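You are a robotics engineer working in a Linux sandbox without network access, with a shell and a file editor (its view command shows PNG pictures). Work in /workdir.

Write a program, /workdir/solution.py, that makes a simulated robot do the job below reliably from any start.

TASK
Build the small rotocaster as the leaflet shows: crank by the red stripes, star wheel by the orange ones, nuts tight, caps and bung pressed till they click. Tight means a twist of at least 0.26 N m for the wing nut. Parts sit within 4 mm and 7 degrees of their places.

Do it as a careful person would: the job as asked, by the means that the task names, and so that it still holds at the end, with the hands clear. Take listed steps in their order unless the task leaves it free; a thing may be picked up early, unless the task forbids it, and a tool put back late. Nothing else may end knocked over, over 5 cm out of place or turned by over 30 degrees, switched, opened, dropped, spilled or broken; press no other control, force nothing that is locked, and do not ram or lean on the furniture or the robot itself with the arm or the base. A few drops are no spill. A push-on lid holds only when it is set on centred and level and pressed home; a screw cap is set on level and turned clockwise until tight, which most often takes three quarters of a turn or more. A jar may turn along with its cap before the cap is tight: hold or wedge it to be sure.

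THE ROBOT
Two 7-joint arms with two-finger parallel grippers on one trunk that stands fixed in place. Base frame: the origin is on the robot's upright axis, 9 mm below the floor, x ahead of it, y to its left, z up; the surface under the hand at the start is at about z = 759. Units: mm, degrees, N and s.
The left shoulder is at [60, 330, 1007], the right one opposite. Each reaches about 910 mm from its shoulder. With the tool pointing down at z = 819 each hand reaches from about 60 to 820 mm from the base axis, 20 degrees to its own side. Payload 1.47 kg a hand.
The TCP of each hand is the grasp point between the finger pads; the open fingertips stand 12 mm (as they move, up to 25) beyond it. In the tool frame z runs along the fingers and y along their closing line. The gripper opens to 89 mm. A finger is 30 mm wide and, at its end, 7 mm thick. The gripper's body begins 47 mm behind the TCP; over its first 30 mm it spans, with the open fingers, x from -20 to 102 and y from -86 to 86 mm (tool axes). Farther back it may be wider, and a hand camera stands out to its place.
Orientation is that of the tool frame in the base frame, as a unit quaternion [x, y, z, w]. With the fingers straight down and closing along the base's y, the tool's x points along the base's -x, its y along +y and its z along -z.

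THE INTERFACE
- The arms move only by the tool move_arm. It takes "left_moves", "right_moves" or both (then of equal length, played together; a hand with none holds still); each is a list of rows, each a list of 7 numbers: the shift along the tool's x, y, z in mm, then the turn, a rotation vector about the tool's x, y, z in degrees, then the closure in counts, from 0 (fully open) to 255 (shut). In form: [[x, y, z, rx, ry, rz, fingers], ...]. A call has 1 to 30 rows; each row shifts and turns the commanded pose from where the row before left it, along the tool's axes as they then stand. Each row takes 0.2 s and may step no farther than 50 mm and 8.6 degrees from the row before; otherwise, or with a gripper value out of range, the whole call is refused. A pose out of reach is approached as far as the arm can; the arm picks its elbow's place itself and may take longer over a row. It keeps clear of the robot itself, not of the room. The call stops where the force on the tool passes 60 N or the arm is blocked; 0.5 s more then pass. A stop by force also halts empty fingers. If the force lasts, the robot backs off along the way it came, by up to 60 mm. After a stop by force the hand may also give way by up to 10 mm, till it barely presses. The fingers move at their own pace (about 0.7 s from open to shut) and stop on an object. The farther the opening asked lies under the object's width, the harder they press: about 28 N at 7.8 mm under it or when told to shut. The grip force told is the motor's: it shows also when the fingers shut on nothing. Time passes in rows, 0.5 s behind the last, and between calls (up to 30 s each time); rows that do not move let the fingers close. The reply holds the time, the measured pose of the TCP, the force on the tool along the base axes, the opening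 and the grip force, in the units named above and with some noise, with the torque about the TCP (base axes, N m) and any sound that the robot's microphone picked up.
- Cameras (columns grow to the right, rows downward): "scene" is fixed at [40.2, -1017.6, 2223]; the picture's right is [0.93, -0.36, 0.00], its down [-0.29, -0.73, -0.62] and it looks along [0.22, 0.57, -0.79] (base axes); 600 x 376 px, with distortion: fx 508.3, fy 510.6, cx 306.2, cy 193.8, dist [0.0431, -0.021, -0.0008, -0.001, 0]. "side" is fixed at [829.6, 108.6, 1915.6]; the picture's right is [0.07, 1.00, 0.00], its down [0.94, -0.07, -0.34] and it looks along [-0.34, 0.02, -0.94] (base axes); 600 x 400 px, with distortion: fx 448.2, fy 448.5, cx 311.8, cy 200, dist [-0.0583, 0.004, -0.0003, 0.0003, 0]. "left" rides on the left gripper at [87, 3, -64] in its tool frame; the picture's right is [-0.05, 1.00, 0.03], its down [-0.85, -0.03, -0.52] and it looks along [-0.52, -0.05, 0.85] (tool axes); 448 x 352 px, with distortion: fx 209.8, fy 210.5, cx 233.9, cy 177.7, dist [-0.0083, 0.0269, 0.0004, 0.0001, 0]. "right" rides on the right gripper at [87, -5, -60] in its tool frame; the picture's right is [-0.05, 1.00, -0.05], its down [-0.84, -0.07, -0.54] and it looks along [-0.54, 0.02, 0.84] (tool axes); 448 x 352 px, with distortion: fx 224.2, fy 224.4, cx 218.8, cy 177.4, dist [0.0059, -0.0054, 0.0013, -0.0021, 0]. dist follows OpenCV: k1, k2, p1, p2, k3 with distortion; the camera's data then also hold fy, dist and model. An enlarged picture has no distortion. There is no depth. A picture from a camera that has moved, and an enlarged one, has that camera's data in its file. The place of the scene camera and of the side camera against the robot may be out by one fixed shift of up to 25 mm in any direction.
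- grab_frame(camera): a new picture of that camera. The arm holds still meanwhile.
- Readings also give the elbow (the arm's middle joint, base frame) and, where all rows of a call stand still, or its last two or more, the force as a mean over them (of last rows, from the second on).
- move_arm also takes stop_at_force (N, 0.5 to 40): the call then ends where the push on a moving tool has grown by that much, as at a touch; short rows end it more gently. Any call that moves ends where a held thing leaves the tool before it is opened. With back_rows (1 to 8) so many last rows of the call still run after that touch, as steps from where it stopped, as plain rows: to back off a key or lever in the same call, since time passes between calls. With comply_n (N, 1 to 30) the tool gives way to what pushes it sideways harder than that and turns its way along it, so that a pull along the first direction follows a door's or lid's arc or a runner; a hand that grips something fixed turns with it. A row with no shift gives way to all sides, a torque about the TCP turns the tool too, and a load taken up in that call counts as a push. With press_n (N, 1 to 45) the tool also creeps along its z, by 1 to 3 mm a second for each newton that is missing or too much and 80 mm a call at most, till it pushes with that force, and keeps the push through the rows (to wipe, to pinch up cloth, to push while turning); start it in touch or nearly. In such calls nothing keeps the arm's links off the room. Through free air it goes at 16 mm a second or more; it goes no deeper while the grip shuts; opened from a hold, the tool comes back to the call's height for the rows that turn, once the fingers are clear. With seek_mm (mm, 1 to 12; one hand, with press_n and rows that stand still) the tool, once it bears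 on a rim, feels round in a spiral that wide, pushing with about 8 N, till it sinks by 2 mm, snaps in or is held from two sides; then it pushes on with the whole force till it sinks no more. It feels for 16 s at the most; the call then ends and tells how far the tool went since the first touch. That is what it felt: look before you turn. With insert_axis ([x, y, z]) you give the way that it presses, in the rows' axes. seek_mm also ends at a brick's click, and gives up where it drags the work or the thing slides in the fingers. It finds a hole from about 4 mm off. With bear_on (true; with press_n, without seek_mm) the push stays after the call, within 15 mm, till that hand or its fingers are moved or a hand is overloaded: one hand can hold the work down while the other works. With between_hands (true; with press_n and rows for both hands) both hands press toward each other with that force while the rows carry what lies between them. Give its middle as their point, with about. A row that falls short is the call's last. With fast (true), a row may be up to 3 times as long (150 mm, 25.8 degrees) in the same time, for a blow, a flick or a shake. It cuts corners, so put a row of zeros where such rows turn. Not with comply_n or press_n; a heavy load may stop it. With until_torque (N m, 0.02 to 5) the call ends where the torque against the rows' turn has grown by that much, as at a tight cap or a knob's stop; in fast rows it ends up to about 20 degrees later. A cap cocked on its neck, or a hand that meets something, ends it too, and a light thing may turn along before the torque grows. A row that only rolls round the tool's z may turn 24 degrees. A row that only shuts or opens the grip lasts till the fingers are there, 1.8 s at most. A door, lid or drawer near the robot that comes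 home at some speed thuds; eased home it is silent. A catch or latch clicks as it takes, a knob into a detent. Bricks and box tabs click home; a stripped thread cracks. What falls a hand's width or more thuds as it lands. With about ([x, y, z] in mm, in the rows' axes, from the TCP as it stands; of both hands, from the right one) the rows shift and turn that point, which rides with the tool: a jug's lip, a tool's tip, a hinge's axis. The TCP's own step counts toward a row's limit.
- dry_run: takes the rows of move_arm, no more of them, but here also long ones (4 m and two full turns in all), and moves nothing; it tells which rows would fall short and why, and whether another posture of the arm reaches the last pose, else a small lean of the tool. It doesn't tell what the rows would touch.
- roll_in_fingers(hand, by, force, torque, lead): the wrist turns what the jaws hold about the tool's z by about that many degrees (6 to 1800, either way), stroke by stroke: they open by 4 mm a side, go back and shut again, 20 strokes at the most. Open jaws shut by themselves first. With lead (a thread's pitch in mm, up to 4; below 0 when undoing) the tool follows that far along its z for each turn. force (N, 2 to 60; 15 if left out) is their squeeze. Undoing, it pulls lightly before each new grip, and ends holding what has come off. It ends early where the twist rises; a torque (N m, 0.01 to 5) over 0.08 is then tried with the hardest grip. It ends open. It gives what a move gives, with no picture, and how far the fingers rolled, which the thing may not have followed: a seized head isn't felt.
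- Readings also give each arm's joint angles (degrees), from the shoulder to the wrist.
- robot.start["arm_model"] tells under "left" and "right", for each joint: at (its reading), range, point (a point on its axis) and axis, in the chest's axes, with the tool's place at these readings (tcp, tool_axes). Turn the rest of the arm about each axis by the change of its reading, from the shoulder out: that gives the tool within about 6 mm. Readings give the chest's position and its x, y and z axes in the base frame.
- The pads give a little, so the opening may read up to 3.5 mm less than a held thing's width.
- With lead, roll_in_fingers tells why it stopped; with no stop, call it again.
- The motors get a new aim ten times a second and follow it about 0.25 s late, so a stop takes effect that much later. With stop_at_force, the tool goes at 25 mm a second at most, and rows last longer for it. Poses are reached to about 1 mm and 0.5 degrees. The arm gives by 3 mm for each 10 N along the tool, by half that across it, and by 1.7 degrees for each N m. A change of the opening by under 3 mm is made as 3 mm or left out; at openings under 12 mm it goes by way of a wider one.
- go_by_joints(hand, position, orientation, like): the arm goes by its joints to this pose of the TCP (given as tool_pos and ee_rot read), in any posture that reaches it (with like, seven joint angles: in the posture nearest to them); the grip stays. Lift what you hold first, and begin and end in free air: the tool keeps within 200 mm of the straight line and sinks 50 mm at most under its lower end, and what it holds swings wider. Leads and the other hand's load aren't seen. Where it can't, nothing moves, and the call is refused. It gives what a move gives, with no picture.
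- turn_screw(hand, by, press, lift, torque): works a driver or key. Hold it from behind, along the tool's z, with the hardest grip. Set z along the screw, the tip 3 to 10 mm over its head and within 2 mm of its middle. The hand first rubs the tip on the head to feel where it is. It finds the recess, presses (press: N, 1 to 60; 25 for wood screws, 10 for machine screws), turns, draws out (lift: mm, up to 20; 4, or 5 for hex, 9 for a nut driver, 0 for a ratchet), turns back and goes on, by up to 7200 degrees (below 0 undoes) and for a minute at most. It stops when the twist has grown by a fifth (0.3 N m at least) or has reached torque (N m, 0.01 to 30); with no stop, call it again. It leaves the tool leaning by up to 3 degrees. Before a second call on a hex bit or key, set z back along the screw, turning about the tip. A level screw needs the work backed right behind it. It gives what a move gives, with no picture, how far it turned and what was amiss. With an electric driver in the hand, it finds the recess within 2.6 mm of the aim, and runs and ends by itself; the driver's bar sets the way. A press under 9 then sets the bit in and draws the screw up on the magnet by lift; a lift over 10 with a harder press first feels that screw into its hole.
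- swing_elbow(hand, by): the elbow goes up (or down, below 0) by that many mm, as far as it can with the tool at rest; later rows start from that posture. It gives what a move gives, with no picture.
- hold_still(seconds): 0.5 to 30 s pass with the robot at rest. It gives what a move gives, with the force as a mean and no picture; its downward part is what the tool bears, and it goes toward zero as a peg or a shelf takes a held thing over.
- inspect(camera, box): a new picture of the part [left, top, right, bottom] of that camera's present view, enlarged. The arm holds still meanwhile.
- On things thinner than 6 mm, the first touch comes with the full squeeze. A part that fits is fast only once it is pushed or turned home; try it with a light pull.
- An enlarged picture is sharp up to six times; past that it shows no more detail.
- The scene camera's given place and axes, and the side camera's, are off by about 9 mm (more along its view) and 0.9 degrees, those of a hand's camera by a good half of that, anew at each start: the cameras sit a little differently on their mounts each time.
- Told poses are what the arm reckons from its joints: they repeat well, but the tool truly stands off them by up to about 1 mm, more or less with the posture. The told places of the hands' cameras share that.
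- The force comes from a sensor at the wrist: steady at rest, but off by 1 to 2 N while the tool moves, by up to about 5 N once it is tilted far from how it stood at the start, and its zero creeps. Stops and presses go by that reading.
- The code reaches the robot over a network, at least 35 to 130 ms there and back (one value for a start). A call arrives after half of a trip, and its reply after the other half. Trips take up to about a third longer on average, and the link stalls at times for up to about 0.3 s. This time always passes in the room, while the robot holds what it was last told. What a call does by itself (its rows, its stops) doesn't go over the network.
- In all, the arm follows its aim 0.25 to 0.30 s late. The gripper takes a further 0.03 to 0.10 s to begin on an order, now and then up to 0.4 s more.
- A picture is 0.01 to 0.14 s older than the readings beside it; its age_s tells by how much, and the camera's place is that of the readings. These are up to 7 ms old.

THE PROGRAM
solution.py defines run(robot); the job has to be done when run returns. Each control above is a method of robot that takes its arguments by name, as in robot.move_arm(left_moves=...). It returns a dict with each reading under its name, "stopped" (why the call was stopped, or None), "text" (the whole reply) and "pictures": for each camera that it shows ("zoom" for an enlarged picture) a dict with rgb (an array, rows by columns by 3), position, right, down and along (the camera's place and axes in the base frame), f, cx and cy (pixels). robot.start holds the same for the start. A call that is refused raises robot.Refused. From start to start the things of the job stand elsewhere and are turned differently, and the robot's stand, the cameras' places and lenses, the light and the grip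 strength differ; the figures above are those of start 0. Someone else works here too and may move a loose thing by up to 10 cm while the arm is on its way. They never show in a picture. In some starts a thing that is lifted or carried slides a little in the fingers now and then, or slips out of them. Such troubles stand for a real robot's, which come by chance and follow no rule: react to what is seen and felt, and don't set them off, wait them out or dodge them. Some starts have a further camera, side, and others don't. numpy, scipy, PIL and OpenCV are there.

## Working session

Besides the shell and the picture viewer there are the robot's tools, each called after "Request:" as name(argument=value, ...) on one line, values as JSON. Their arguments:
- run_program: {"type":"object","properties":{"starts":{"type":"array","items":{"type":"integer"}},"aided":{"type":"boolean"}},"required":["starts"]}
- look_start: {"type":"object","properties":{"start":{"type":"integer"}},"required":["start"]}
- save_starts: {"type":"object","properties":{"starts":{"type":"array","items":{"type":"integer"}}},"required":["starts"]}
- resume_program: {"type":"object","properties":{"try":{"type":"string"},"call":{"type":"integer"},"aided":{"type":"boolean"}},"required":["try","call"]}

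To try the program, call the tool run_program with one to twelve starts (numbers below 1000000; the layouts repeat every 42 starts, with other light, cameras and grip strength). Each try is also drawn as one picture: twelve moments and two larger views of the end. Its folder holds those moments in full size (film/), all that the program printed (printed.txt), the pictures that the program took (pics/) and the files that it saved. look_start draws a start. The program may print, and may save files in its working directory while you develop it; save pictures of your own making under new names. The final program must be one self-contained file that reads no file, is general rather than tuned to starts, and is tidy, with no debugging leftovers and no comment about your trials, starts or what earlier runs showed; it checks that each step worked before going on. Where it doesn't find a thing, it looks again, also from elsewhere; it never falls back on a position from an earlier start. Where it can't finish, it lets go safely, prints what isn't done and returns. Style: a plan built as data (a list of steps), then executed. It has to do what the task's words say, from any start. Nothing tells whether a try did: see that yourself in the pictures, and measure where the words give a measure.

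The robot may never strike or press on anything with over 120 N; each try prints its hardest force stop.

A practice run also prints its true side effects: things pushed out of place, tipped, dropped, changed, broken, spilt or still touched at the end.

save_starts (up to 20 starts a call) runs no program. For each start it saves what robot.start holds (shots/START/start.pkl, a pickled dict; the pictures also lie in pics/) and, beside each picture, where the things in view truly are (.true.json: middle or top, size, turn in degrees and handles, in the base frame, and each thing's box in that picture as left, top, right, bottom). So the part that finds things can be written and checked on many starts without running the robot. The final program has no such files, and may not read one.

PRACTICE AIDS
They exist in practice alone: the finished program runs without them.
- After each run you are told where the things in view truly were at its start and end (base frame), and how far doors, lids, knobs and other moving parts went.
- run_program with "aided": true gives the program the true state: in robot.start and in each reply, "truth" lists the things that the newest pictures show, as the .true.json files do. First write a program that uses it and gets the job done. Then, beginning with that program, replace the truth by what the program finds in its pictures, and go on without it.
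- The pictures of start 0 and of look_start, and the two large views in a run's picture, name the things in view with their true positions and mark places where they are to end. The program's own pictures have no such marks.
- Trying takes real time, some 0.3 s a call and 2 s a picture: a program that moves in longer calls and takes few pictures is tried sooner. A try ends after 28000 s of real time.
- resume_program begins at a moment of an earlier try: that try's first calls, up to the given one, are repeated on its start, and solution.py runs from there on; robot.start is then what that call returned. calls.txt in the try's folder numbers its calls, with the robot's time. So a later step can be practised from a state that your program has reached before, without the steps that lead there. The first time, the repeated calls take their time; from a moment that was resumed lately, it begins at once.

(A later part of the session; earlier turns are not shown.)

Request:
run_program(starts=[17,14,42,44,46,48,49,50,51,52])

```text
start 17: the program crashed; ended at 178 s after 95 calls; force stops 0; side effects: none; picture: runs/029_start17/film.png
truly, at the start (base frame, mm): caster base board middle [603.0, -72.0, 773.0], turned -5.0 degrees; upright middle [742.0, -258.0, 830.0], turned -167.0 degrees; frame rest middle [486.0, 505.0, 810.0], turned -100.0 degrees; upright middle [755.0, -316.0, 830.0], turned -167.0 degrees; frame rest middle [314.0, 436.0, 810.0], turned 60.0 degrees; striker peg middle [490.0, -666.0, 775.0], turned -164.0 degrees; outer frame middle [663.0, 307.0, 766.0], turned -85.0 degrees; inner frame middle [446.0, 275.0, 786.0], turned -178.0 degrees; star wheel middle [700.0, -487.0, 773.0], turned -82.0 degrees; crank middle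 [378.0, -624.0, 761.0], turned 38.0 degrees; lower mould half middle [516.0, -573.0, 765.0], turned -63.0 degrees; upper mould half middle [539.0, -408.0, 763.0], turned -153.0 degrees; clamp batten middle [360.0, -55.0, 757.0], turned -139.0 degrees; blue bearing cap middle [639.0, -469.0, 759.0], turned -70.0 degrees; blue bearing cap middle [603.0, -268.0, 759.0], turned 150.0 degrees; black bearing cap middle [650.0, -549.0, 759.0], turned -37.0 degrees
truly, at the end (base frame, mm): caster base board middle [603.0, -72.0, 773.0], turned -5.0 degrees; upright middle [742.0, -258.0, 830.0], turned -167.0 degrees; frame rest middle [486.0, 505.0, 810.0], turned -100.0 degrees; upright middle [755.0, -316.0, 830.0], turned -167.0 degrees; frame rest middle [314.0, 436.0, 810.0], turned 60.0 degrees; striker peg middle [624.0, -74.0, 782.0], turned -170.0 degrees; outer frame middle [663.0, 307.0, 766.0], turned -85.0 degrees; inner frame middle [446.0, 275.0, 786.0], turned -178.0 degrees; star wheel middle [700.0, -487.0, 773.0], turned -82.0 degrees; crank middle [378.0, -624.0, 761.0], turned 38.0 degrees; lower mould half middle [516.0, -573.0, 765.0], turned -63.0 degrees; upper mould half middle [539.0, -408.0, 763.0], turned -153.0 degrees; clamp batten middle [360.0, -55.0, 757.0], turned -139.0 degrees; blue bearing cap middle [639.0, -469.0, 759.0], turned -70.0 degrees; blue bearing cap middle [603.0, -268.0, 759.0], turned 150.0 degrees; black bearing cap middle [650.0, -549.0, 759.0], turned -37.0 degrees
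c95       ~~~~~~~~~~^^^
_pickle.PicklingError: Can't pickle <class '<run_path>.Step'>: import of module '<run_path>' failed

Traceback (most recent call last):
  File "solution.py", line 2604, in run
    _state(_B[0],'end'); pickle.dump((_V,_S),open('data.pkl','wb')); pickle.dump(_S,open('states.pkl','wb')); print('real',round(_t.time()-_T0),'cpu',round(_t.process_time()),'pics',len(_V))
    ~~~~~~^^^^^^^^^^^^^
  File "solution.py", line 2580, in _state
    import io,zlib; f=io.BytesIO(); sh,b.shapes=b.shapes,{}; _P(f).dump(b); b.shapes=sh
                                                             ~~~~~~~~~~^^^
_pickle.PicklingError: Can't pickle <class '<run_path>.Step'>: import of module '<run_path>' failed

start 14: the program crashed; ended at 181 s after 93 calls; force stops 0; side effects: none; picture: runs/029_start14/film.png
truly, at the start (base frame, mm): caster base board middle [545.0, -109.0, 768.0], turned -85.0 degrees; upright middle [720.0, -404.0, 824.0], turned 168.0 degrees; frame rest middle [473.0, 396.0, 805.0], turned -35.0 degrees; upright middle [707.0, -461.0, 824.0], turned 168.0 degrees; frame rest middle [593.0, 290.0, 805.0], turned 75.0 degrees; striker peg middle [333.0, -370.0, 770.0], turned -2.0 degrees; outer frame middle [816.0, 367.0, 760.0], turned 65.0 degrees; inner frame middle [398.0, 235.0, 781.0], turned 179.0 degrees; star wheel middle [598.0, -478.0, 768.0], turned -19.0 degrees; crank middle [440.0, -686.0, 755.0], turned -42.0 degrees; lower mould half middle [326.0, -225.0, 760.0], turned 145.0 degrees; upper mould half middle [386.0, -524.0, 757.0], turned -73.0 degrees; clamp batten middle [436.0, -394.0, 752.0], turned 165.0 degrees; black bearing cap middle [299.0, -411.0, 753.0], turned 118.0 degrees;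 black bearing cap middle [496.0, -463.0, 753.0], turned -41.0 degrees; blue bearing cap middle [619.0, -401.0, 753.0], turned 130.0 degrees
truly, at the end (base frame, mm): caster base board middle [545.0, -109.0, 768.0], turned -85.0 degrees; upright middle [720.0, -404.0, 824.0], turned 168.0 degrees; frame rest middle [473.0, 396.0, 805.0], turned -35.0 degrees; upright middle [707.0, -461.0, 824.0], turned 168.0 degrees; frame rest middle [593.0, 290.0, 805.0], turned 75.0 degrees; striker peg middle [547.0, -130.0, 777.0], turned -83.0 degrees; outer frame middle [816.0, 367.0, 760.0], turned 65.0 degrees; inner frame middle [398.0, 235.0, 781.0], turned 179.0 degrees; star wheel middle [598.0, -478.0, 768.0], turned -19.0 degrees; crank middle [440.0, -686.0, 755.0], turned -42.0 degrees; lower mould half middle [326.0, -225.0, 760.0], turned 145.0 degrees; upper mould half middle [386.0, -524.0, 757.0], turned -73.0 degrees; clamp batten middle [436.0, -394.0, 752.0], turned 165.0 degrees; black bearing cap middle [299.0, -411.0, 753.0], turned 118.0 degrees; black bearing cap middle [496.0, -463.0, 753.0], turned -41.0 degrees; blue bearing cap middle [619.0, -401.0, 753.0], turned 130.0 degrees
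c93       ~~~~~~~~~~^^^
_pickle.PicklingError: Can't pickle <class '<run_path>.Step'>: import of module '<run_path>' failed

Traceback (most recent call last):
  File "solution.py", line 2604, in run
    _state(_B[0],'end'); pickle.dump((_V,_S),open('data.pkl','wb')); pickle.dump(_S,open('states.pkl','wb')); print('real',round(_t.time()-_T0),'cpu',round(_t.process_time()),'pics',len(_V))
    ~~~~~~^^^^^^^^^^^^^
  File "solution.py", line 2580, in _state
    import io,zlib; f=io.BytesIO(); sh,b.shapes=b.shapes,{}; _P(f).dump(b); b.shapes=sh
                                                             ~~~~~~~~~~^^^
_pickle.PicklingError: Can't pickle <class '<run_path>.Step'>: import of module '<run_path>' failed

start 42: the program crashed; ended at 169 s after 90 calls; force stops 0; side effects: none; picture: runs/029_start42/film.png
truly, at the start (base frame, mm): caster base board middle [487.0, 142.0, 779.0], turned -163.0 degrees; upright middle [715.0, -181.0, 833.0], turned 174.0 degrees; frame rest middle [454.0, 519.0, 815.0], turned 126.0 degrees; upright middle [709.0, -237.0, 833.0], turned 174.0 degrees; frame rest middle [394.0, 604.0, 815.0], turned -104.0 degrees; striker peg middle [780.0, -297.0, 781.0], turned -173.0 degrees; outer frame middle [644.0, 541.0, 772.0], turned 58.0 degrees; inner frame middle [340.0, 314.0, 791.0], turned -84.0 degrees; star wheel middle [648.0, -293.0, 779.0], turned 78.0 degrees; crank middle [611.0, -45.0, 768.0], turned 119.0 degrees; lower mould half middle [496.0, -389.0, 772.0], turned -109.0 degrees; upper mould half middle [368.0, -430.0, 770.0], turned 12.0 degrees; clamp batten middle [496.0, -263.0, 764.0], turned 114.0 degrees; blue bearing cap middle [560.0, -330.0, 769.0], turned -82.0 degrees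; blue bearing cap middle [602.0, -142.0, 766.0], turned 155.0 degrees; black bearing cap middle [648.0, -409.0, 766.0], turned -29.0 degrees
truly, at the end (base frame, mm): caster base board middle [487.0, 142.0, 779.0], turned -163.0 degrees; upright middle [715.0, -181.0, 833.0], turned 174.0 degrees; frame rest middle [454.0, 519.0, 815.0], turned 126.0 degrees; upright middle [709.0, -237.0, 833.0], turned 174.0 degrees; frame rest middle [394.0, 604.0, 815.0], turned -104.0 degrees; striker peg middle [468.0, 136.0, 788.0], turned 113.0 degrees; outer frame middle [644.0, 541.0, 772.0], turned 58.0 degrees; inner frame middle [340.0, 314.0, 791.0], turned -84.0 degrees; star wheel middle [648.0, -293.0, 779.0], turned 78.0 degrees; crank middle [611.0, -45.0, 768.0], turned 119.0 degrees; lower mould half middle [496.0, -389.0, 772.0], turned -109.0 degrees; upper mould half middle [368.0, -430.0, 770.0], turned 12.0 degrees; clamp batten middle [496.0, -263.0, 764.0], turned 114.0 degrees; blue bearing cap middle [560.0, -330.0, 769.0], turned -82.0 degrees; blue bearing cap middle [602.0, -142.0, 766.0], turned 155.0 degrees; black bearing cap middle [648.0, -409.0, 766.0], turned -29.0 degrees
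c90       ~~~~~~~~~~^^^
_pickle.PicklingError: Can't pickle <class '<run_path>.Step'>: import of module '<run_path>' failed

Traceback (most recent call last):
  File "solution.py", line 2604, in run
    _state(_B[0],'end'); pickle.dump((_V,_S),open('data.pkl','wb')); pickle.dump(_S,open('states.pkl','wb')); print('real',round(_t.time()-_T0),'cpu',round(_t.process_time()),'pics',len(_V))
    ~~~~~~^^^^^^^^^^^^^
  File "solution.py", line 2580, in _state
    import io,zlib; f=io.BytesIO(); sh,b.shapes=b.shapes,{}; _P(f).dump(b); b.shapes=sh
                                                             ~~~~~~~~~~^^^
_pickle.PicklingError: Can't pickle <class '<run_path>.Step'>: import of module '<run_path>' failed

start 44: the program crashed; ended at 173 s after 93 calls; force stops 0; side effects: none; picture: runs/029_start44/film.png
truly, at the start (base frame, mm): caster base board middle [466.0, 22.0, 764.0], turned 92.0 degrees; upright middle [751.0, -202.0, 820.0], turned -159.0 degrees; frame rest middle [308.0, 505.0, 801.0], turned 170.0 degrees; upright middle [772.0, -257.0, 820.0], turned -159.0 degrees; frame rest middle [416.0, 527.0, 801.0], turned 121.0 degrees; striker peg middle [650.0, -103.0, 766.0], turned -72.0 degrees; outer frame middle [744.0, 536.0, 757.0], turned -80.0 degrees; inner frame middle [502.0, 320.0, 777.0], turned 171.0 degrees; star wheel middle [716.0, -370.0, 750.0], turned 71.0 degrees; crank middle [737.0, -90.0, 752.0], turned -155.0 degrees; lower mould half middle [401.0, -424.0, 756.0], turned -59.0 degrees; upper mould half middle [528.0, -381.0, 754.0], turned 3.0 degrees; clamp batten middle [536.0, -539.0, 748.0], turned -164.0 degrees; blue bearing cap middle [624.0, -292.0, 750.0], turned 6.0 degrees; blue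 bearing cap middle [525.0, -232.0, 750.0], turned 125.0 degrees; black bearing cap middle [592.0, -193.0, 753.0], turned -59.0 degrees
truly, at the end (base frame, mm): caster base board middle [466.0, 22.0, 764.0], turned 92.0 degrees; upright middle [751.0, -202.0, 820.0], turned -159.0 degrees; frame rest middle [308.0, 505.0, 801.0], turned 170.0 degrees; upright middle [772.0, -257.0, 820.0], turned -159.0 degrees; frame rest middle [416.0, 527.0, 801.0], turned 121.0 degrees; striker peg middle [465.0, 43.0, 773.0], turned -40.0 degrees; outer frame middle [744.0, 536.0, 757.0], turned -80.0 degrees; inner frame middle [502.0, 320.0, 777.0], turned 171.0 degrees; star wheel middle [716.0, -370.0, 750.0], turned 71.0 degrees; crank middle [737.0, -90.0, 752.0], turned -155.0 degrees; lower mould half middle [401.0, -424.0, 756.0], turned -59.0 degrees; upper mould half middle [528.0, -381.0, 754.0], turned 3.0 degrees; clamp batten middle [536.0, -539.0, 748.0], turned -164.0 degrees; blue bearing cap middle [624.0, -292.0, 750.0], turned 6.0 degrees; blue bearing cap middle [525.0, -232.0, 750.0], turned 125.0 degrees; black bearing cap middle [592.0, -193.0, 753.0], turned -59.0 degrees
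c93       ~~~~~~~~~~^^^
_pickle.PicklingError: Can't pickle <class '<run_path>.Step'>: import of module '<run_path>' failed

Traceback (most recent call last):
  File "solution.py", line 2604, in run
    _state(_B[0],'end'); pickle.dump((_V,_S),open('data.pkl','wb')); pickle.dump(_S,open('states.pkl','wb')); print('real',round(_t.time()-_T0),'cpu',round(_t.process_time()),'pics',len(_V))
    ~~~~~~^^^^^^^^^^^^^
  File "solution.py", line 2580, in _state
    import io,zlib; f=io.BytesIO(); sh,b.shapes=b.shapes,{}; _P(f).dump(b); b.shapes=sh
                                                             ~~~~~~~~~~^^^
_pickle.PicklingError: Can't pickle <class '<run_path>.Step'>: import of module '<run_path>' failed

start 46: the program crashed; ended at 175 s after 91 calls; force stops 0; side effects: none; picture: runs/029_start46/film.png
truly, at the start (base frame, mm): caster base board middle [530.0, 176.0, 776.0], turned -177.0 degrees; upright middle [733.0, -143.0, 832.0], turned -169.0 degrees; frame rest middle [372.0, 546.0, 813.0], turned -62.0 degrees; upright middle [744.0, -200.0, 832.0], turned -169.0 degrees; frame rest middle [392.0, 630.0, 813.0], turned -41.0 degrees; striker peg middle [831.0, -396.0, 778.0], turned 99.0 degrees; outer frame middle [794.0, 514.0, 769.0], turned -67.0 degrees; inner frame middle [401.0, 373.0, 789.0], turned -88.0 degrees; star wheel middle [646.0, -322.0, 776.0], turned 107.0 degrees; crank middle [442.0, -497.0, 764.0], turned 144.0 degrees; lower mould half middle [751.0, -38.0, 768.0], turned -21.0 degrees; upper mould half middle [402.0, -307.0, 766.0], turned 131.0 degrees; clamp batten middle [462.0, -114.0, 760.0], turned 53.0 degrees; blue bearing cap middle [358.0, -115.0, 762.0], turned -105.0 degrees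; blue bearing cap middle [467.0, -212.0, 762.0], turned -138.0 degrees; black bearing cap middle [651.0, -62.0, 762.0], turned 137.0 degrees
truly, at the end (base frame, mm): caster base board middle [530.0, 176.0, 776.0], turned -177.0 degrees; upright middle [733.0, -143.0, 832.0], turned -169.0 degrees; frame rest middle [372.0, 546.0, 813.0], turned -62.0 degrees; upright middle [744.0, -200.0, 832.0], turned -169.0 degrees; frame rest middle [392.0, 630.0, 813.0], turned -41.0 degrees; striker peg middle [509.0, 175.0, 785.0], turned 77.0 degrees; outer frame middle [794.0, 514.0, 769.0], turned -67.0 degrees; inner frame middle [401.0, 373.0, 789.0], turned -88.0 degrees; star wheel middle [646.0, -322.0, 776.0], turned 107.0 degrees; crank middle [442.0, -497.0, 764.0], turned 144.0 degrees; lower mould half middle [751.0, -38.0, 768.0], turned -21.0 degrees; upper mould half middle [402.0, -307.0, 766.0], turned 131.0 degrees; clamp batten middle [462.0, -114.0, 760.0], turned 53.0 degrees; blue bearing cap middle [358.0, -115.0, 762.0], turned -105.0 degrees; blue bearing cap middle [467.0, -212.0, 762.0], turned -138.0 degrees; black bearing cap middle [651.0, -62.0, 762.0], turned 137.0 degrees
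c91       ~~~~~~~~~~^^^
_pickle.PicklingError: Can't pickle <class '<run_path>.Step'>: import of module '<run_path>' failed

Traceback (most recent call last):
  File "solution.py", line 2604, in run
    _state(_B[0],'end'); pickle.dump((_V,_S),open('data.pkl','wb')); pickle.dump(_S,open('states.pkl','wb')); print('real',round(_t.time()-_T0),'cpu',round(_t.process_time()),'pics',len(_V))
    ~~~~~~^^^^^^^^^^^^^
  File "solution.py", line 2580, in _state
    import io,zlib; f=io.BytesIO(); sh,b.shapes=b.shapes,{}; _P(f).dump(b); b.shapes=sh
                                                             ~~~~~~~~~~^^^
_pickle.PicklingError: Can't pickle <class '<run_path>.Step'>: import of module '<run_path>' failed

start 48: the program crashed; ended at 174 s after 92 calls; force stops 0; side effects: none; picture: runs/029_start48/film.png
truly, at the start (base frame, mm): caster base board middle [427.0, 23.0, 774.0], turned 143.0 degrees; upright middle [657.0, -279.0, 834.0], turned 170.0 degrees; frame rest middle [407.0, 639.0, 813.0], turned -172.0 degrees; upright middle [646.0, -341.0, 834.0], turned 168.0 degrees; frame rest middle [335.0, 516.0, 813.0], turned -43.0 degrees; striker peg middle [360.0, -455.0, 776.0], turned -124.0 degrees; outer frame middle [703.0, 408.0, 766.0], turned -13.0 degrees; inner frame middle [359.0, 357.0, 787.0], turned 78.0 degrees; star wheel middle [635.0, -404.0, 793.0], turned 80.0 degrees; crank middle [281.0, -580.0, 761.0], turned 119.0 degrees; lower mould half middle [726.0, -545.0, 766.0], turned -138.0 degrees; upper mould half middle [478.0, -562.0, 763.0], turned -50.0 degrees; clamp batten middle [326.0, -212.0, 757.0], turned -170.0 degrees; black bearing cap middle [492.0, -248.0, 759.0], turned -176.0 degrees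; black bearing cap middle [549.0, -324.0, 759.0], turned -98.0 degrees; blue bearing cap middle [444.0, -348.0, 759.0], turned -166.0 degrees
truly, at the end (base frame, mm): caster base board middle [427.0, 23.0, 774.0], turned 143.0 degrees; upright middle [657.0, -279.0, 834.0], turned 170.0 degrees; frame rest middle [407.0, 639.0, 813.0], turned -172.0 degrees; upright middle [646.0, -341.0, 834.0], turned 168.0 degrees; frame rest middle [335.0, 516.0, 813.0], turned -43.0 degrees; striker peg middle [409.0, 37.0, 783.0], turned 25.0 degrees; outer frame middle [703.0, 408.0, 766.0], turned -13.0 degrees; inner frame middle [359.0, 357.0, 787.0], turned 78.0 degrees; star wheel middle [635.0, -404.0, 793.0], turned 80.0 degrees; crank middle [281.0, -580.0, 761.0], turned 119.0 degrees; lower mould half middle [726.0, -545.0, 766.0], turned -138.0 degrees; upper mould half middle [478.0, -562.0, 763.0], turned -50.0 degrees; clamp batten middle [326.0, -212.0, 757.0], turned -170.0 degrees; black bearing cap middle [492.0, -248.0, 759.0], turned -176.0 degrees; black bearing cap middle [549.0, -324.0, 759.0], turned -98.0 degrees; blue bearing cap middle [444.0, -348.0, 759.0], turned -166.0 degrees
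c92       ~~~~~~~~~~^^^
_pickle.PicklingError: Can't pickle <class '<run_path>.Step'>: import of module '<run_path>' failed

Traceback (most recent call last):
  File "solution.py", line 2604, in run
    _state(_B[0],'end'); pickle.dump((_V,_S),open('data.pkl','wb')); pickle.dump(_S,open('states.pkl','wb')); print('real',round(_t.time()-_T0),'cpu',round(_t.process_time()),'pics',len(_V))
    ~~~~~~^^^^^^^^^^^^^
  File "solution.py", line 2580, in _state
    import io,zlib; f=io.BytesIO(); sh,b.shapes=b.shapes,{}; _P(f).dump(b); b.shapes=sh
                                                             ~~~~~~~~~~^^^
_pickle.PicklingError: Can't pickle <class '<run_path>.Step'>: import of module '<run_path>' failed

start 49: the program crashed; ended at 159 s after 86 calls; force stops 0; side effects: none; picture: runs/029_start49/film.png
truly, at the start (base frame, mm): caster base board middle [583.0, 183.0, 763.0], turned 11.0 degrees; upright middle [666.0, -42.0, 817.0], turned -160.0 degrees; frame rest middle [352.0, 672.0, 799.0], turned 1.0 degrees; upright middle [685.0, -95.0, 817.0], turned -160.0 degrees; frame rest middle [355.0, 301.0, 799.0], turned 0.0 degrees; striker peg middle [587.0, 49.0, 765.0], turned 47.0 degrees; outer frame middle [553.0, 626.0, 756.0], turned -86.0 degrees; inner frame middle [347.0, 456.0, 776.0], turned 98.0 degrees; star wheel middle [704.0, -149.0, 780.0], turned 110.0 degrees; crank middle [525.0, -408.0, 752.0], turned 66.0 degrees; lower mould half middle [380.0, -44.0, 756.0], turned -153.0 degrees; upper mould half middle [475.0, -118.0, 754.0], turned 6.0 degrees; clamp batten middle [421.0, -251.0, 748.0], turned -118.0 degrees; blue bearing cap middle [534.0, -4.0, 750.0], turned -162.0 degrees; blue bearing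 cap middle [602.0, -224.0, 750.0], turned 61.0 degrees; black bearing cap middle [334.0, -155.0, 750.0], turned 30.0 degrees
truly, at the end (base frame, mm): caster base board middle [583.0, 183.0, 763.0], turned 11.0 degrees; upright middle [666.0, -42.0, 817.0], turned -160.0 degrees; frame rest middle [352.0, 672.0, 799.0], turned 1.0 degrees; upright middle [685.0, -95.0, 817.0], turned -160.0 degrees; frame rest middle [355.0, 301.0, 799.0], turned 0.0 degrees; striker peg middle [603.0, 187.0, 772.0], turned 46.0 degrees; outer frame middle [553.0, 626.0, 756.0], turned -86.0 degrees; inner frame middle [347.0, 456.0, 776.0], turned 98.0 degrees; star wheel middle [704.0, -149.0, 780.0], turned 110.0 degrees; crank middle [525.0, -408.0, 752.0], turned 66.0 degrees; lower mould half middle [380.0, -44.0, 756.0], turned -153.0 degrees; upper mould half middle [475.0, -118.0, 754.0], turned 6.0 degrees; clamp batten middle [421.0, -251.0, 748.0], turned -118.0 degrees; blue bearing cap middle [534.0, -4.0, 750.0], turned -162.0 degrees; blue bearing cap middle [602.0, -224.0, 750.0], turned 61.0 degrees; black bearing cap middle [334.0, -155.0, 750.0], turned 30.0 degrees
c86       ~~~~~~~~~~^^^
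_pickle.PicklingError: Can't pickle <class '<run_path>.Step'>: import of module '<run_path>' failed

Traceback (most recent call last):
  File "solution.py", line 2604, in run
    _state(_B[0],'end'); pickle.dump((_V,_S),open('data.pkl','wb')); pickle.dump(_S,open('states.pkl','wb')); print('real',round(_t.time()-_T0),'cpu',round(_t.process_time()),'pics',len(_V))
    ~~~~~~^^^^^^^^^^^^^
  File "solution.py", line 2580, in _state
    import io,zlib; f=io.BytesIO(); sh,b.shapes=b.shapes,{}; _P(f).dump(b); b.shapes=sh
                                                             ~~~~~~~~~~^^^
_pickle.PicklingError: Can't pickle <class '<run_path>.Step'>: import of module '<run_path>' failed

start 50: the program crashed; ended at 178 s after 94 calls; force stops 0; side effects: none; picture: runs/029_start50/film.png
truly, at the start (base frame, mm): caster base board middle [577.0, -51.0, 775.0], turned -87.0 degrees; upright middle [688.0, -293.0, 831.0], turned -8.0 degrees; frame rest middle [445.0, 487.0, 811.0], turned 121.0 degrees; upright middle [679.0, -351.0, 831.0], turned 172.0 degrees; frame rest middle [531.0, 494.0, 811.0], turned -54.0 degrees; striker peg middle [315.0, -382.0, 777.0], turned -37.0 degrees; outer frame middle [796.0, 229.0, 767.0], turned 177.0 degrees; inner frame middle [446.0, 308.0, 787.0], turned 62.0 degrees; star wheel middle [730.0, -436.0, 775.0], turned 94.0 degrees; crank middle [472.0, -444.0, 762.0], turned -120.0 degrees; lower mould half middle [492.0, -590.0, 767.0], turned 80.0 degrees; upper mould half middle [299.0, -526.0, 764.0], turned -51.0 degrees; clamp batten middle [353.0, -9.0, 758.0], turned -104.0 degrees; blue bearing cap middle [430.0, -248.0, 760.0], turned -11.0 degrees; blue bearing cap middle [491.0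, -511.0, 760.0], turned -140.0 degrees; black bearing cap middle [509.0, -361.0, 760.0], turned 100.0 degrees
truly, at the end (base frame, mm): caster base board middle [577.0, -51.0, 775.0], turned -87.0 degrees; upright middle [688.0, -293.0, 831.0], turned -8.0 degrees; frame rest middle [445.0, 487.0, 811.0], turned 121.0 degrees; upright middle [679.0, -351.0, 831.0], turned 172.0 degrees; frame rest middle [531.0, 494.0, 811.0], turned -54.0 degrees; striker peg middle [578.0, -73.0, 783.0], turned -153.0 degrees; outer frame middle [796.0, 229.0, 767.0], turned 177.0 degrees; inner frame middle [446.0, 308.0, 787.0], turned 62.0 degrees; star wheel middle [730.0, -436.0, 775.0], turned 94.0 degrees; crank middle [472.0, -444.0, 762.0], turned -120.0 degrees; lower mould half middle [492.0, -590.0, 767.0], turned 80.0 degrees; upper mould half middle [299.0, -526.0, 764.0], turned -51.0 degrees; clamp batten middle [353.0, -9.0, 758.0], turned -104.0 degrees; blue bearing cap middle [430.0, -248.0, 760.0], turned -11.0 degrees; blue bearing cap middle [491.0, -511.0, 760.0], turned -140.0 degrees; black bearing cap middle [509.0, -361.0, 760.0], turned 100.0 degrees
c94       ~~~~~~~~~~^^^
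_pickle.PicklingError: Can't pickle <class '<run_path>.Step'>: import of module '<run_path>' failed

Traceback (most recent call last):
  File "solution.py", line 2604, in run
    _state(_B[0],'end'); pickle.dump((_V,_S),open('data.pkl','wb')); pickle.dump(_S,open('states.pkl','wb')); print('real',round(_t.time()-_T0),'cpu',round(_t.process_time()),'pics',len(_V))
    ~~~~~~^^^^^^^^^^^^^
  File "solution.py", line 2580, in _state
    import io,zlib; f=io.BytesIO(); sh,b.shapes=b.shapes,{}; _P(f).dump(b); b.shapes=sh
                                                             ~~~~~~~~~~^^^
_pickle.PicklingError: Can't pickle <class '<run_path>.Step'>: import of module '<run_path>' failed

start 51: the program crashed; ended at 164 s after 87 calls; force stops 0; side effects: none; picture: runs/029_start51/film.png
truly, at the start (base frame, mm): caster base board middle [404.0, 158.0, 778.0], turned -174.0 degrees; upright middle [676.0, -188.0, 837.0], turned -155.0 degrees; frame rest middle [576.0, 640.0, 817.0], turned 35.0 degrees; upright middle [703.0, -244.0, 837.0], turned -155.0 degrees; frame rest middle [321.0, 618.0, 817.0], turned 162.0 degrees; striker peg middle [269.0, -451.0, 780.0], turned 120.0 degrees; outer frame middle [677.0, 491.0, 770.0], turned 1.0 degrees; inner frame middle [324.0, 414.0, 791.0], turned -92.0 degrees; star wheel middle [730.0, -301.0, 796.0], turned 115.0 degrees; crank middle [511.0, -62.0, 765.0], turned 124.0 degrees; lower mould half middle [402.0, -454.0, 769.0], turned -75.0 degrees; upper mould half middle [437.0, -113.0, 767.0], turned 82.0 degrees; clamp batten middle [272.0, -280.0, 760.0], turned -99.0 degrees; blue bearing cap middle [393.0, -187.0, 763.0], turned -14.0 degrees; blue bearing cap middle [521.0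, -172.0, 763.0], turned -58.0 degrees; black bearing cap middle [555.0, -497.0, 763.0], turned 164.0 degrees
truly, at the end (base frame, mm): caster base board middle [404.0, 158.0, 778.0], turned -174.0 degrees; upright middle [676.0, -188.0, 837.0], turned -155.0 degrees; frame rest middle [576.0, 640.0, 817.0], turned 35.0 degrees; upright middle [703.0, -244.0, 837.0], turned -155.0 degrees; frame rest middle [321.0, 618.0, 817.0], turned 162.0 degrees; striker peg middle [381.0, 156.0, 787.0], turned -64.0 degrees; outer frame middle [677.0, 491.0, 770.0], turned 1.0 degrees; inner frame middle [324.0, 414.0, 791.0], turned -92.0 degrees; star wheel middle [730.0, -301.0, 796.0], turned 115.0 degrees; crank middle [511.0, -62.0, 765.0], turned 124.0 degrees; lower mould half middle [402.0, -454.0, 769.0], turned -75.0 degrees; upper mould half middle [437.0, -113.0, 767.0], turned 82.0 degrees; clamp batten middle [272.0, -280.0, 760.0], turned -99.0 degrees; blue bearing cap middle [393.0, -187.0, 763.0], turned -14.0 degrees; blue bearing cap middle [521.0, -172.0, 763.0], turned -58.0 degrees; black bearing cap middle [555.0, -497.0, 763.0], turned 164.0 degrees
c87       ~~~~~~~~~~^^^
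_pickle.PicklingError: Can't pickle <class '<run_path>.Step'>: import of module '<run_path>' failed

Traceback (most recent call last):
  File "solution.py", line 2604, in run
    _state(_B[0],'end'); pickle.dump((_V,_S),open('data.pkl','wb')); pickle.dump(_S,open('states.pkl','wb')); print('real',round(_t.time()-_T0),'cpu',round(_t.process_time()),'pics',len(_V))
    ~~~~~~^^^^^^^^^^^^^
  File "solution.py", line 2580, in _state
    import io,zlib; f=io.BytesIO(); sh,b.shapes=b.shapes,{}; _P(f).dump(b); b.shapes=sh
                                                             ~~~~~~~~~~^^^
_pickle.PicklingError: Can't pickle <class '<run_path>.Step'>: import of module '<run_path>' failed

start 52: the program crashed; ended at 186 s after 102 calls; force stops 0; side effects: none; picture: runs/029_start52/film.png
truly, at the start (base frame, mm): caster base board middle [505.0, 72.0, 763.0], turned 27.0 degrees; upright middle [816.0, -308.0, 818.0], turned 163.0 degrees; frame rest middle [408.0, 518.0, 799.0], turned 165.0 degrees; upright middle [800.0, -363.0, 818.0], turned 163.0 degrees; frame rest middle [417.0, 410.0, 799.0], turned -9.0 degrees; striker peg middle [520.0, -610.0, 765.0], turned -28.0 degrees; outer frame middle [696.0, 442.0, 756.0], turned -57.0 degrees; inner frame middle [414.0, 264.0, 775.0], turned -60.0 degrees; star wheel middle [783.0, -418.0, 780.0], turned 73.0 degrees; crank middle [482.0, -437.0, 751.0], turned 34.0 degrees; lower mould half middle [665.0, -563.0, 755.0], turned -7.0 degrees; upper mould half middle [469.0, -191.0, 753.0], turned -117.0 degrees; clamp batten middle [631.0, -101.0, 747.0], turned 21.0 degrees; black bearing cap middle [632.0, -187.0, 749.0], turned -119.0 degrees; black bearing cap middle [481.0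, -306.0, 749.0], turned -103.0 degrees; blue bearing cap middle [583.0, -277.0, 749.0], turned -51.0 degrees
truly, at the end (base frame, mm): caster base board middle [505.0, 72.0, 763.0], turned 27.0 degrees; upright middle [816.0, -308.0, 818.0], turned 163.0 degrees; frame rest middle [408.0, 518.0, 799.0], turned 165.0 degrees; upright middle [800.0, -363.0, 818.0], turned 163.0 degrees; frame rest middle [417.0, 410.0, 799.0], turned -9.0 degrees; striker peg middle [524.0, 82.0, 771.0], turned 43.0 degrees; outer frame middle [696.0, 442.0, 756.0], turned -57.0 degrees; inner frame middle [414.0, 264.0, 775.0], turned -60.0 degrees; star wheel middle [783.0, -418.0, 780.0], turned 73.0 degrees; crank middle [482.0, -437.0, 751.0], turned 34.0 degrees; lower mould half middle [665.0, -563.0, 755.0], turned -7.0 degrees; upper mould half middle [469.0, -191.0, 753.0], turned -117.0 degrees; clamp batten middle [631.0, -101.0, 747.0], turned 21.0 degrees; black bearing cap middle [632.0, -187.0, 749.0], turned -119.0 degrees; black bearing cap middle [481.0, -306.0, 749.0], turned -103.0 degrees; blue bearing cap middle [583.0, -277.0, 749.0], turned -51.0 degrees
c102       ~~~~~~~~~~^^^
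_pickle.PicklingError: Can't pickle <class '<run_path>.Step'>: import of module '<run_path>' failed

Traceback (most recent call last):
  File "solution.py", line 2604, in run
    _state(_B[0],'end'); pickle.dump((_V,_S),open('data.pkl','wb')); pickle.dump(_S,open('states.pkl','wb')); print('real',round(_t.time()-_T0),'cpu',round(_t.process_time()),'pics',len(_V))
    ~~~~~~^^^^^^^^^^^^^
  File "solution.py", line 2580, in _state
    import io,zlib; f=io.BytesIO(); sh,b.shapes=b.shapes,{}; _P(f).dump(b); b.shapes=sh
                                                             ~~~~~~~~~~^^^
_pickle.PicklingError: Can't pickle <class '<run_path>.Step'>: import of module '<run_path>' failed
```

```bash
cd /workdir && cat dev/log.py && cat dev/build.py && ls && ls src dev
```

```text
import pickle,time as _t,traceback as _tb,os as _os,re as _re,builtins as _bi
_T0=_t.time(); _V=[]; _S=[]; _N=[0]
def _log(*a):
    with open('log.txt','a') as f: _bi.print(f'[{_t.time()-_T0:.0f}s c{_N[0]} p{len(_V)}]',*[round(float(x),2) if isinstance(x,(float,np.floating)) else x for x in a],file=f)
def print(*a): _log('PRINT',*a); _bi.print(f'c{_N[0]}',*a)
np.set_printoptions(precision=2,suppress=True,linewidth=200)
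class _Robot:
    def __init__(s,r,start): s.r=r; s.start=start; s.Refused=r.Refused
    def __getattr__(s,n):
        def f(**k):
            if _os.path.exists('/workdir/STOP') or _t.time()-_T0>_LIMIT: raise RuntimeError('stopped')
            try: o=getattr(s.r,n)(**k)
            except s.Refused as e: _log(' REFUSED',n,str(e)[:200]); raise
            _N[0]+=1
            with open('texts.txt','a') as g: _bi.print(_N[0],n,{a:b for a,b in k.items() if 'moves' not in a},'\n',o['text'],file=g)
            if n in('grab_frame','inspect'): return o
            side=k.get('hand') or ('left' if 'left_moves' in k else 'right')
            known=('left_','right_','chest','clock','text','pictures','stopped','left joints','right joints','truth','hardest','stops so')
            extra={a:str(v)[:170] for a,v in o.items() if not a.startswith(known)}
            opt={a:b for a,b in k.items() if 'moves' not in a and a not in('hand','insert_axis','position','like','orientation','about')}
            if o.get('stopped') or extra or 'press_n' in opt or 'until_torque' in opt or n!='move_arm':
                _log('  ',n[:4],side[0],opt,'->',(o.get('stopped') or '')[:110],extra or '',np.array(o[side+'_tool_pos']),'F',np.array(o[side+'_contact_force']),'M',np.array(o[side+'_moment']),'g',o[side+'_finger_gap'])
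            return o
        return f
def _keep(rgb):
    with open('rgb.bin','ab') as f:
        data=cv2.imencode('.png',rgb.round().clip(0,255).astype(np.uint8))[1].tobytes(); at=f.tell(); f.write(data); return at,len(data)
_pic=Arm.picture
def _picture(self,window=None):
    v=_pic(self,window); v.number=len(_V)
    _V.append(dict(name='wide' if window is None else 'zoom',side=self.side,K=v.K,rgb=_keep(v.rgb),carrier=v.carrier,told=v.told,jacobian=v.jacobian,mount=self.told_mount,cal=self.mount,gap=self.gap,things=[(t.name,t.pose) for t in _B[0].things],hold=self.hold if self.load else None,fits=[]))
    return v
Arm.picture=_picture
def _note(tag,thing,T,U,view):
    d=_V[view.number]; d['fits'].append((thing.name,T,U)); p=carry(T,thing.shape.middle); R=view.carrier[:3,:3]
    _log('   '+tag,thing.name,((carry(U@inverse(T),p)-p)@R).round(1),(rotvec(U@inverse(T))@R).round(1),'sup',support(thing.shape,U,[view],_B[0].screens(thing)))
def _wrap(name):
    def deco(g):
        f=globals()[name]; globals()[name]=lambda *a,**k: g(f,*a,**k)
    return deco
_look=Arm.look; _L=[None]
def _look2(self,*a): _L[0]=_look(self,*a); return _L[0]
Arm.look=_look2
@_wrap('sight')
def _(f,b,arm,t,*a):
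    r=f(b,arm,t,*a); _note('sight',t,t.pose,r[0],_L[0]); return r
@_wrap('fit_in_hand')
def _(f,b,arm,v,*a):
    T=v.carrier@arm.hold
    try: return f(b,arm,v,*a)
    finally: _note('hand',arm.load,T,v.carrier@arm.hold,v)
@_wrap('host_in')
def _(f,b,v,host,place):
    U=f(b,v,host,place); _note('host',host,host.pose,U,v); return U
@_wrap('feel_in')
def _(f,*a):
    r=f(*a); _log('  SHORT',r); return r
@_wrap('twist')
def _(f,b,nut,by,pace,**k):
    r=f(b,nut,by,pace,**k); a=b.active; _log(' TWIST',by,pace,k,r,'h',nut_height(nut),'yaw',heading(a.tool[:3,0]),a.twist,a.gap); return r
@_wrap('take')
def _(f,b,t,p):
    _log(' take',t.name,p.arm.side,p.cost,[int(round(angle((T@inverse(p.hold))[:3,2],-Z))) for T in(p.start,p.goal)],'w',p.width,t.middle.round()); return f(b,t,p)
@_wrap('set_down')
def _(f,b,arm,T): _log(' set_down',T[:3,3].round()); return f(b,arm,T)
@_wrap('examine')
def _(f,b,t):
    T=t.pose; r=f(b,t); _log(' examine',t.name,r,t.middle.round(1),t.pose[2,:3])
    for d in _V[-3:]: d['fits'].append((t.name,T,t.pose))
    return r
@_wrap('candidates')
def _(f,b,n,v,th):
    r=f(b,n,v,th)
    if th or _S: _log(' cand',n,th,*[(round(float(s),2),T[:3,3].round().astype(int).tolist()) for s,T in r[:4]])
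    return r
@_wrap('check')
def _(f,b,step,*a):
    t=b.placed[step.label]; T=t.pose; n=len(_V)
    r=f(b,step,*a); rel=inverse(t.host.pose)@t.pose; _V[n]['fits'].append((t.name,T,t.pose))
    _log('  CHECK',_M[0].round(1))
_M=[0]
@_wrap('offset_from_place')
def _(f,*a): _M[0]=f(*a); return _M[0]
@_wrap('carry_out')
def _(f,b,step):
    i=_CO[0]; _CO[0]+=1
    if RESUME and i<_AT[0]: return True
    if step.label==UNTIL: raise RuntimeError('until')
    _AT[0]=i; _state(b,step.label); return f(b,step)
@_wrap('put_in')
def _(f,b,step):
    f(b,step); _state(b)
@_wrap('draw_out')
def _(f,arm,*a):
    f(arm,*a); _log('  DRAW fast',arm.load.fast)
@_wrap('take_bearings')
def _(f,b,k):
    r=f(b,k); _log('  BEARINGS',bool(r),b.scale,b.placed['board'].pose[:3,3] if b.placed else '',*[twist_between(a.told_mount,a.mount).round(1) for a in b.arms],*[a.joint_errors for a in b.arms]); return r
@_wrap('recover')
def _(f,b):
    f(b); _state(b)
@_wrap('survey')
def _(f,b):
    if not RESUME: f(b); _log('surveyed',b.scale,b.table,missing(b))
@_wrap('read_leaflet')
def _(f,b):
    if not RESUME:
        b.caps=f(b); _log('leaflet',b.caps)
        leaf=b.named('leaflet')[0]; v=b.active.look(leaf.corners[:8],1.05); _V[-1]['name']='leaflet'
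    return b.caps
@_wrap('blue_spread')
def _(f,*a):
    r=f(*a); _log(' blue',r); return r
_B=[None]; _AT=[0]; _CO=[0]
class _P(pickle.Pickler):
    def persistent_id(s,o):
        if isinstance(o,_Robot): return 'robot'
        if isinstance(o,Shape): return 'shape'
        if isinstance(o,View): return 'view'
        if isinstance(o,type) and o.__name__ in('Bench','Arm','Thing'): return o.__name__
class _U(pickle.Unpickler):
    def persistent_load(s,i): return globals().get(i) if i[0].isupper() else None
def _state(b,label=''):
    import io,zlib; f=io.BytesIO(); sh,b.shapes=b.shapes,{}; _P(f).dump(b); b.shapes=sh
    _S.append(dict(label=label,step=_AT[0],bench=zlib.compress(f.getvalue(),1),scale=b.scale,table=b.table,call=_N[0],pic=len(_V)))
    _log('== STATE',label) if label else _log('  (state)')
def _thaw(s,fresh):
    import io,zlib; b=_U(io.BytesIO(zlib.decompress(s['bench']))).load()
    b.__dict__={**fresh.__dict__,**b.__dict__}
    for t in b.things:
        t.shape=b.shape(t.name); t.__dict__={**Thing(t.name,t.shape,t.pose).__dict__,**t.__dict__}
    for a,o in zip(b.arms,fresh.arms): a.robot,a.lens=o.robot,o.lens; a.__dict__={**o.__dict__,**a.__dict__}
    return b
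_run=run; _init=Bench.__init__
def _init2(self,robot):
    _init(self,robot); _B[0]=self
    if RESUME:
        s=[s for s in pickle.load(open(f'/workdir/runs/{RESUME[0]}/states.pkl','rb')) if s['call']==RESUME[1]][-1]
        self.__dict__=_thaw(s,self).__dict__; _N[0]=s['call']; _AT[0]=s['step']
Bench.__init__=_init2
RESUME=UNTIL=None; _LIMIT=3000
def run(robot):
    start=pickle.load(open(f'/workdir/runs/{RESUME[0]}/start.pkl','rb')) if RESUME else robot.start
    pickle.dump(dict(start),open('start.pkl','wb'))
    try: _run(_Robot(robot,start))
    except Exception: _log(_tb.format_exc()); print(_tb.format_exc()[-120:])
    finally:
        _state(_B[0],'end'); pickle.dump((_V,_S),open('data.pkl','wb')); pickle.dump(_S,open('states.pkl','wb')); print('real',round(_t.time()-_T0),'cpu',round(_t.process_time()),'pics',len(_V))
import glob,sys,os
os.chdir('/workdir')
def text(): return '\n\n'.join(open(f).read() for f in sorted(glob.glob('/workdir/src/*.py')))
if __name__=='__main__':
    t=text()
    open('dev/sol.py','w').write(t)
    open('dev/soldev.py','w').write(t+'\n\n'+open('dev/log.py').read())
    for f in sys.argv[1:]: t+='\n\n'+(f if '=' in f else open(f).read())
    open('solution.py','w').write(t)
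dev
pics
runs
shots
solution.py
src
start0
dev:
build.py
cal.py
cal2.py
cal3.py
cols.py
dimfit.py
dims.py
drift.py
e.py
ed.py
fa.py
fit_board.py
fit_parts.py
hands.py
hands2.py
jo.py
leaf.png
lg.sh
lib0.py
log.py
meet.py
mont.py
mount0.pkl
nuts.sh
off.py
ortho.py
pl.py
plan_all.py
rd.py
resid.py
shorts.py
show.py
sol.py
soldev.py
solold.py
stat.py
sv.py
t.py
t1.py
t2.py
t3.py
t4.py
t_.py
t_survey.py
tmp.py
tmp2.py
tx.py
x1.py
x2.py
x3.py

src:
a_geometry.py
b_parts.py
c_vision.py
cc_spotting.py
d_arm.py
e_bench.py
f_survey.py
g_planning.py
h_handling.py
hh_finishing.py
i_plan.py
```

```bash
cd /workdir && sed -i "s/in('Bench','Arm','Thing')/in('Bench','Arm','Thing','Step')/" dev/log.py && cat src/i_plan.py
```

```text
# ---------------------------------------------------------------------------
# The build, in the leaflet's order
# ---------------------------------------------------------------------------

# A part goes to the pose `at` within its host. It goes in along `way` (in the host's axes), and first
# meets the host `depth` mm short of its place. `finish` tells how it is made fast, and `play` how far
# it is free to shift in its place along the host's axes.
Step = collections.namedtuple("Step", "label part host at depth finish play way", defaults=("set", (0.5, 0.5, 0), -Z))
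ACROSS = turn(Z * 90)
ALONG_X, ALONG_Y, LOOSE = (3, 0.5, 0), (0.5, 3, 0), (1.5, 1.5, 0)
ATTEMPTS = 7


def make_plan(upright_cap, frame_cap):
    first_nut = Step("first wing nut", "wing nut", "inner frame", pose((50.2, 0, 59.6)), 9, "run down", LOOSE)
    second_nut = Step("second wing nut", "wing nut", "inner frame", pose((-50.2, 0, 59.6)), 9, "touch down", LOOSE)
    return [
        Step("peg", "peg", "board", pose((22, 0, 7)), 14),
        Step("orange-side rest", "rest", "board", pose((0, -68.1, 9)), 12),
        Step("plain-side rest", "rest", "board", pose((0, 68.1, 9)), 12),
        Step("red-side upright", "upright", "board", pose((130.1, 0, 9), ACROSS), 34),
        Step("plain-side upright", "upright", "board", pose((-130.1, 0, 9), ACROSS), 34),
        Step("outer frame", "outer frame", "board", pose((0, 0, 127.8)), 12, "set", ALONG_X),
        Step("inner frame", "inner frame", "outer frame", pose(), 12, "set", ALONG_Y),
        Step("red-side upright's cap", upright_cap, "red-side upright", pose((0, 0, 134.5)), 7.5, "click", ALONG_Y),
        Step("plain-side upright's cap", upright_cap, "plain-side upright", pose((0, 0, 134.5)), 7.5, "click", ALONG_Y),
        Step("orange-side frame cap", frame_cap, "outer frame", pose((0, -78.1, 14.8)), 8, "click", ALONG_Y),
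        Step("plain-side frame cap", frame_cap, "outer frame", pose((0, 78.1, 14.8)), 8, "click", ALONG_Y),
        Step("crank", "crank", "outer frame", pose((143, 0, 18)), 18, "push", ALONG_X, -X),
        Step("star wheel", "star wheel", "inner frame", pose((0, -98, 18)), 18, "push", ALONG_Y, Y),
        Step("lower mould", "lower mould", "inner frame", pose((0, 0, 6)), 8),
        Step("upper mould", "upper mould", "lower mould", pose((0, 0, 21.8)), 6),
        Step("batten", "batten", "inner frame", pose((0, 0, 49.6)), 19),
        first_nut,
        second_nut,
        first_nut._replace(finish="tighten"),
        second_nut._replace(finish="tighten"),
        first_nut._replace(finish="tighten"),
        Step("bung", "bung", "upper mould", pose((0, 0, 23.8)), 11, "plug"),
    ]


def recover(bench):
    """After trouble, brings the working hand into free air, empty."""
    arm = bench.active
    if arm:
        withdraw(bench, arm)
        if arm.load:
            put_aside(bench, arm)


def catch_up(bench, step):
    """Finds again whatever is no longer where it was."""
    if bench.doubted:
        find_build(bench)
        bench.doubted = False
        if bench.latest and bench.latest.label == step.host and not misfits_at(bench, step):
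            check(bench, bench.latest)
    for thing in [thing for thing in bench.things if thing.astray]:
        bench.things.remove(thing)
        bench.letdowns.append(thing.pose[:3, 3])
        search(bench, thing.name, near=thing.middle)
    if step.label not in bench.placed and all(part.host for part in bench.named(step.part)):
        search(bench, step.part)


def carry_out(bench, step):
    """Does one step, trying afresh after trouble; True if it is done."""
    for attempt in range(ATTEMPTS):
        try:
            if attempt:
                recover(bench)
            if step.host not in bench.placed and not carry_out(bench, bench.latest):
                break
            catch_up(bench, step)
            if step.label not in bench.placed:
                put_in(bench, step)
            FINISHES[step.finish].action(bench, step)
            bench.latest = step
            return True
        except Trouble as trouble:
            print(f"{step.label}: {trouble}")
            bench.shun_venture()
    return False


def stand_back(bench):
    """Leaves the hands empty and out of the way; a load that can't be put aside is set down on the spot."""
    for last_try in (False, False, True):
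        arm = bench.active
        with contextlib.suppress(Trouble):
            if arm and arm.load and last_try:
                arm.advance(-Z, arm.aim[2, 3] - bench.table, 3)
                let_go(bench, arm)
            if arm:
                recover(bench)
                bench.park(arm)


def run(robot):
    bench, undone = Bench(robot), None
    try:
        survey(bench)
        undone = make_plan(*read_leaflet(bench))
        while undone and carry_out(bench, undone[0]):
            del undone[0]
    except Trouble as trouble:
        print(trouble)
    stand_back(bench)
    if undone is None:
        print("Not done: nothing is built.")
    else:
        print("Not done: " + ", ".join(dict.fromkeys(step.label for step in undone)) if undone else "The rotocaster is built.")
```

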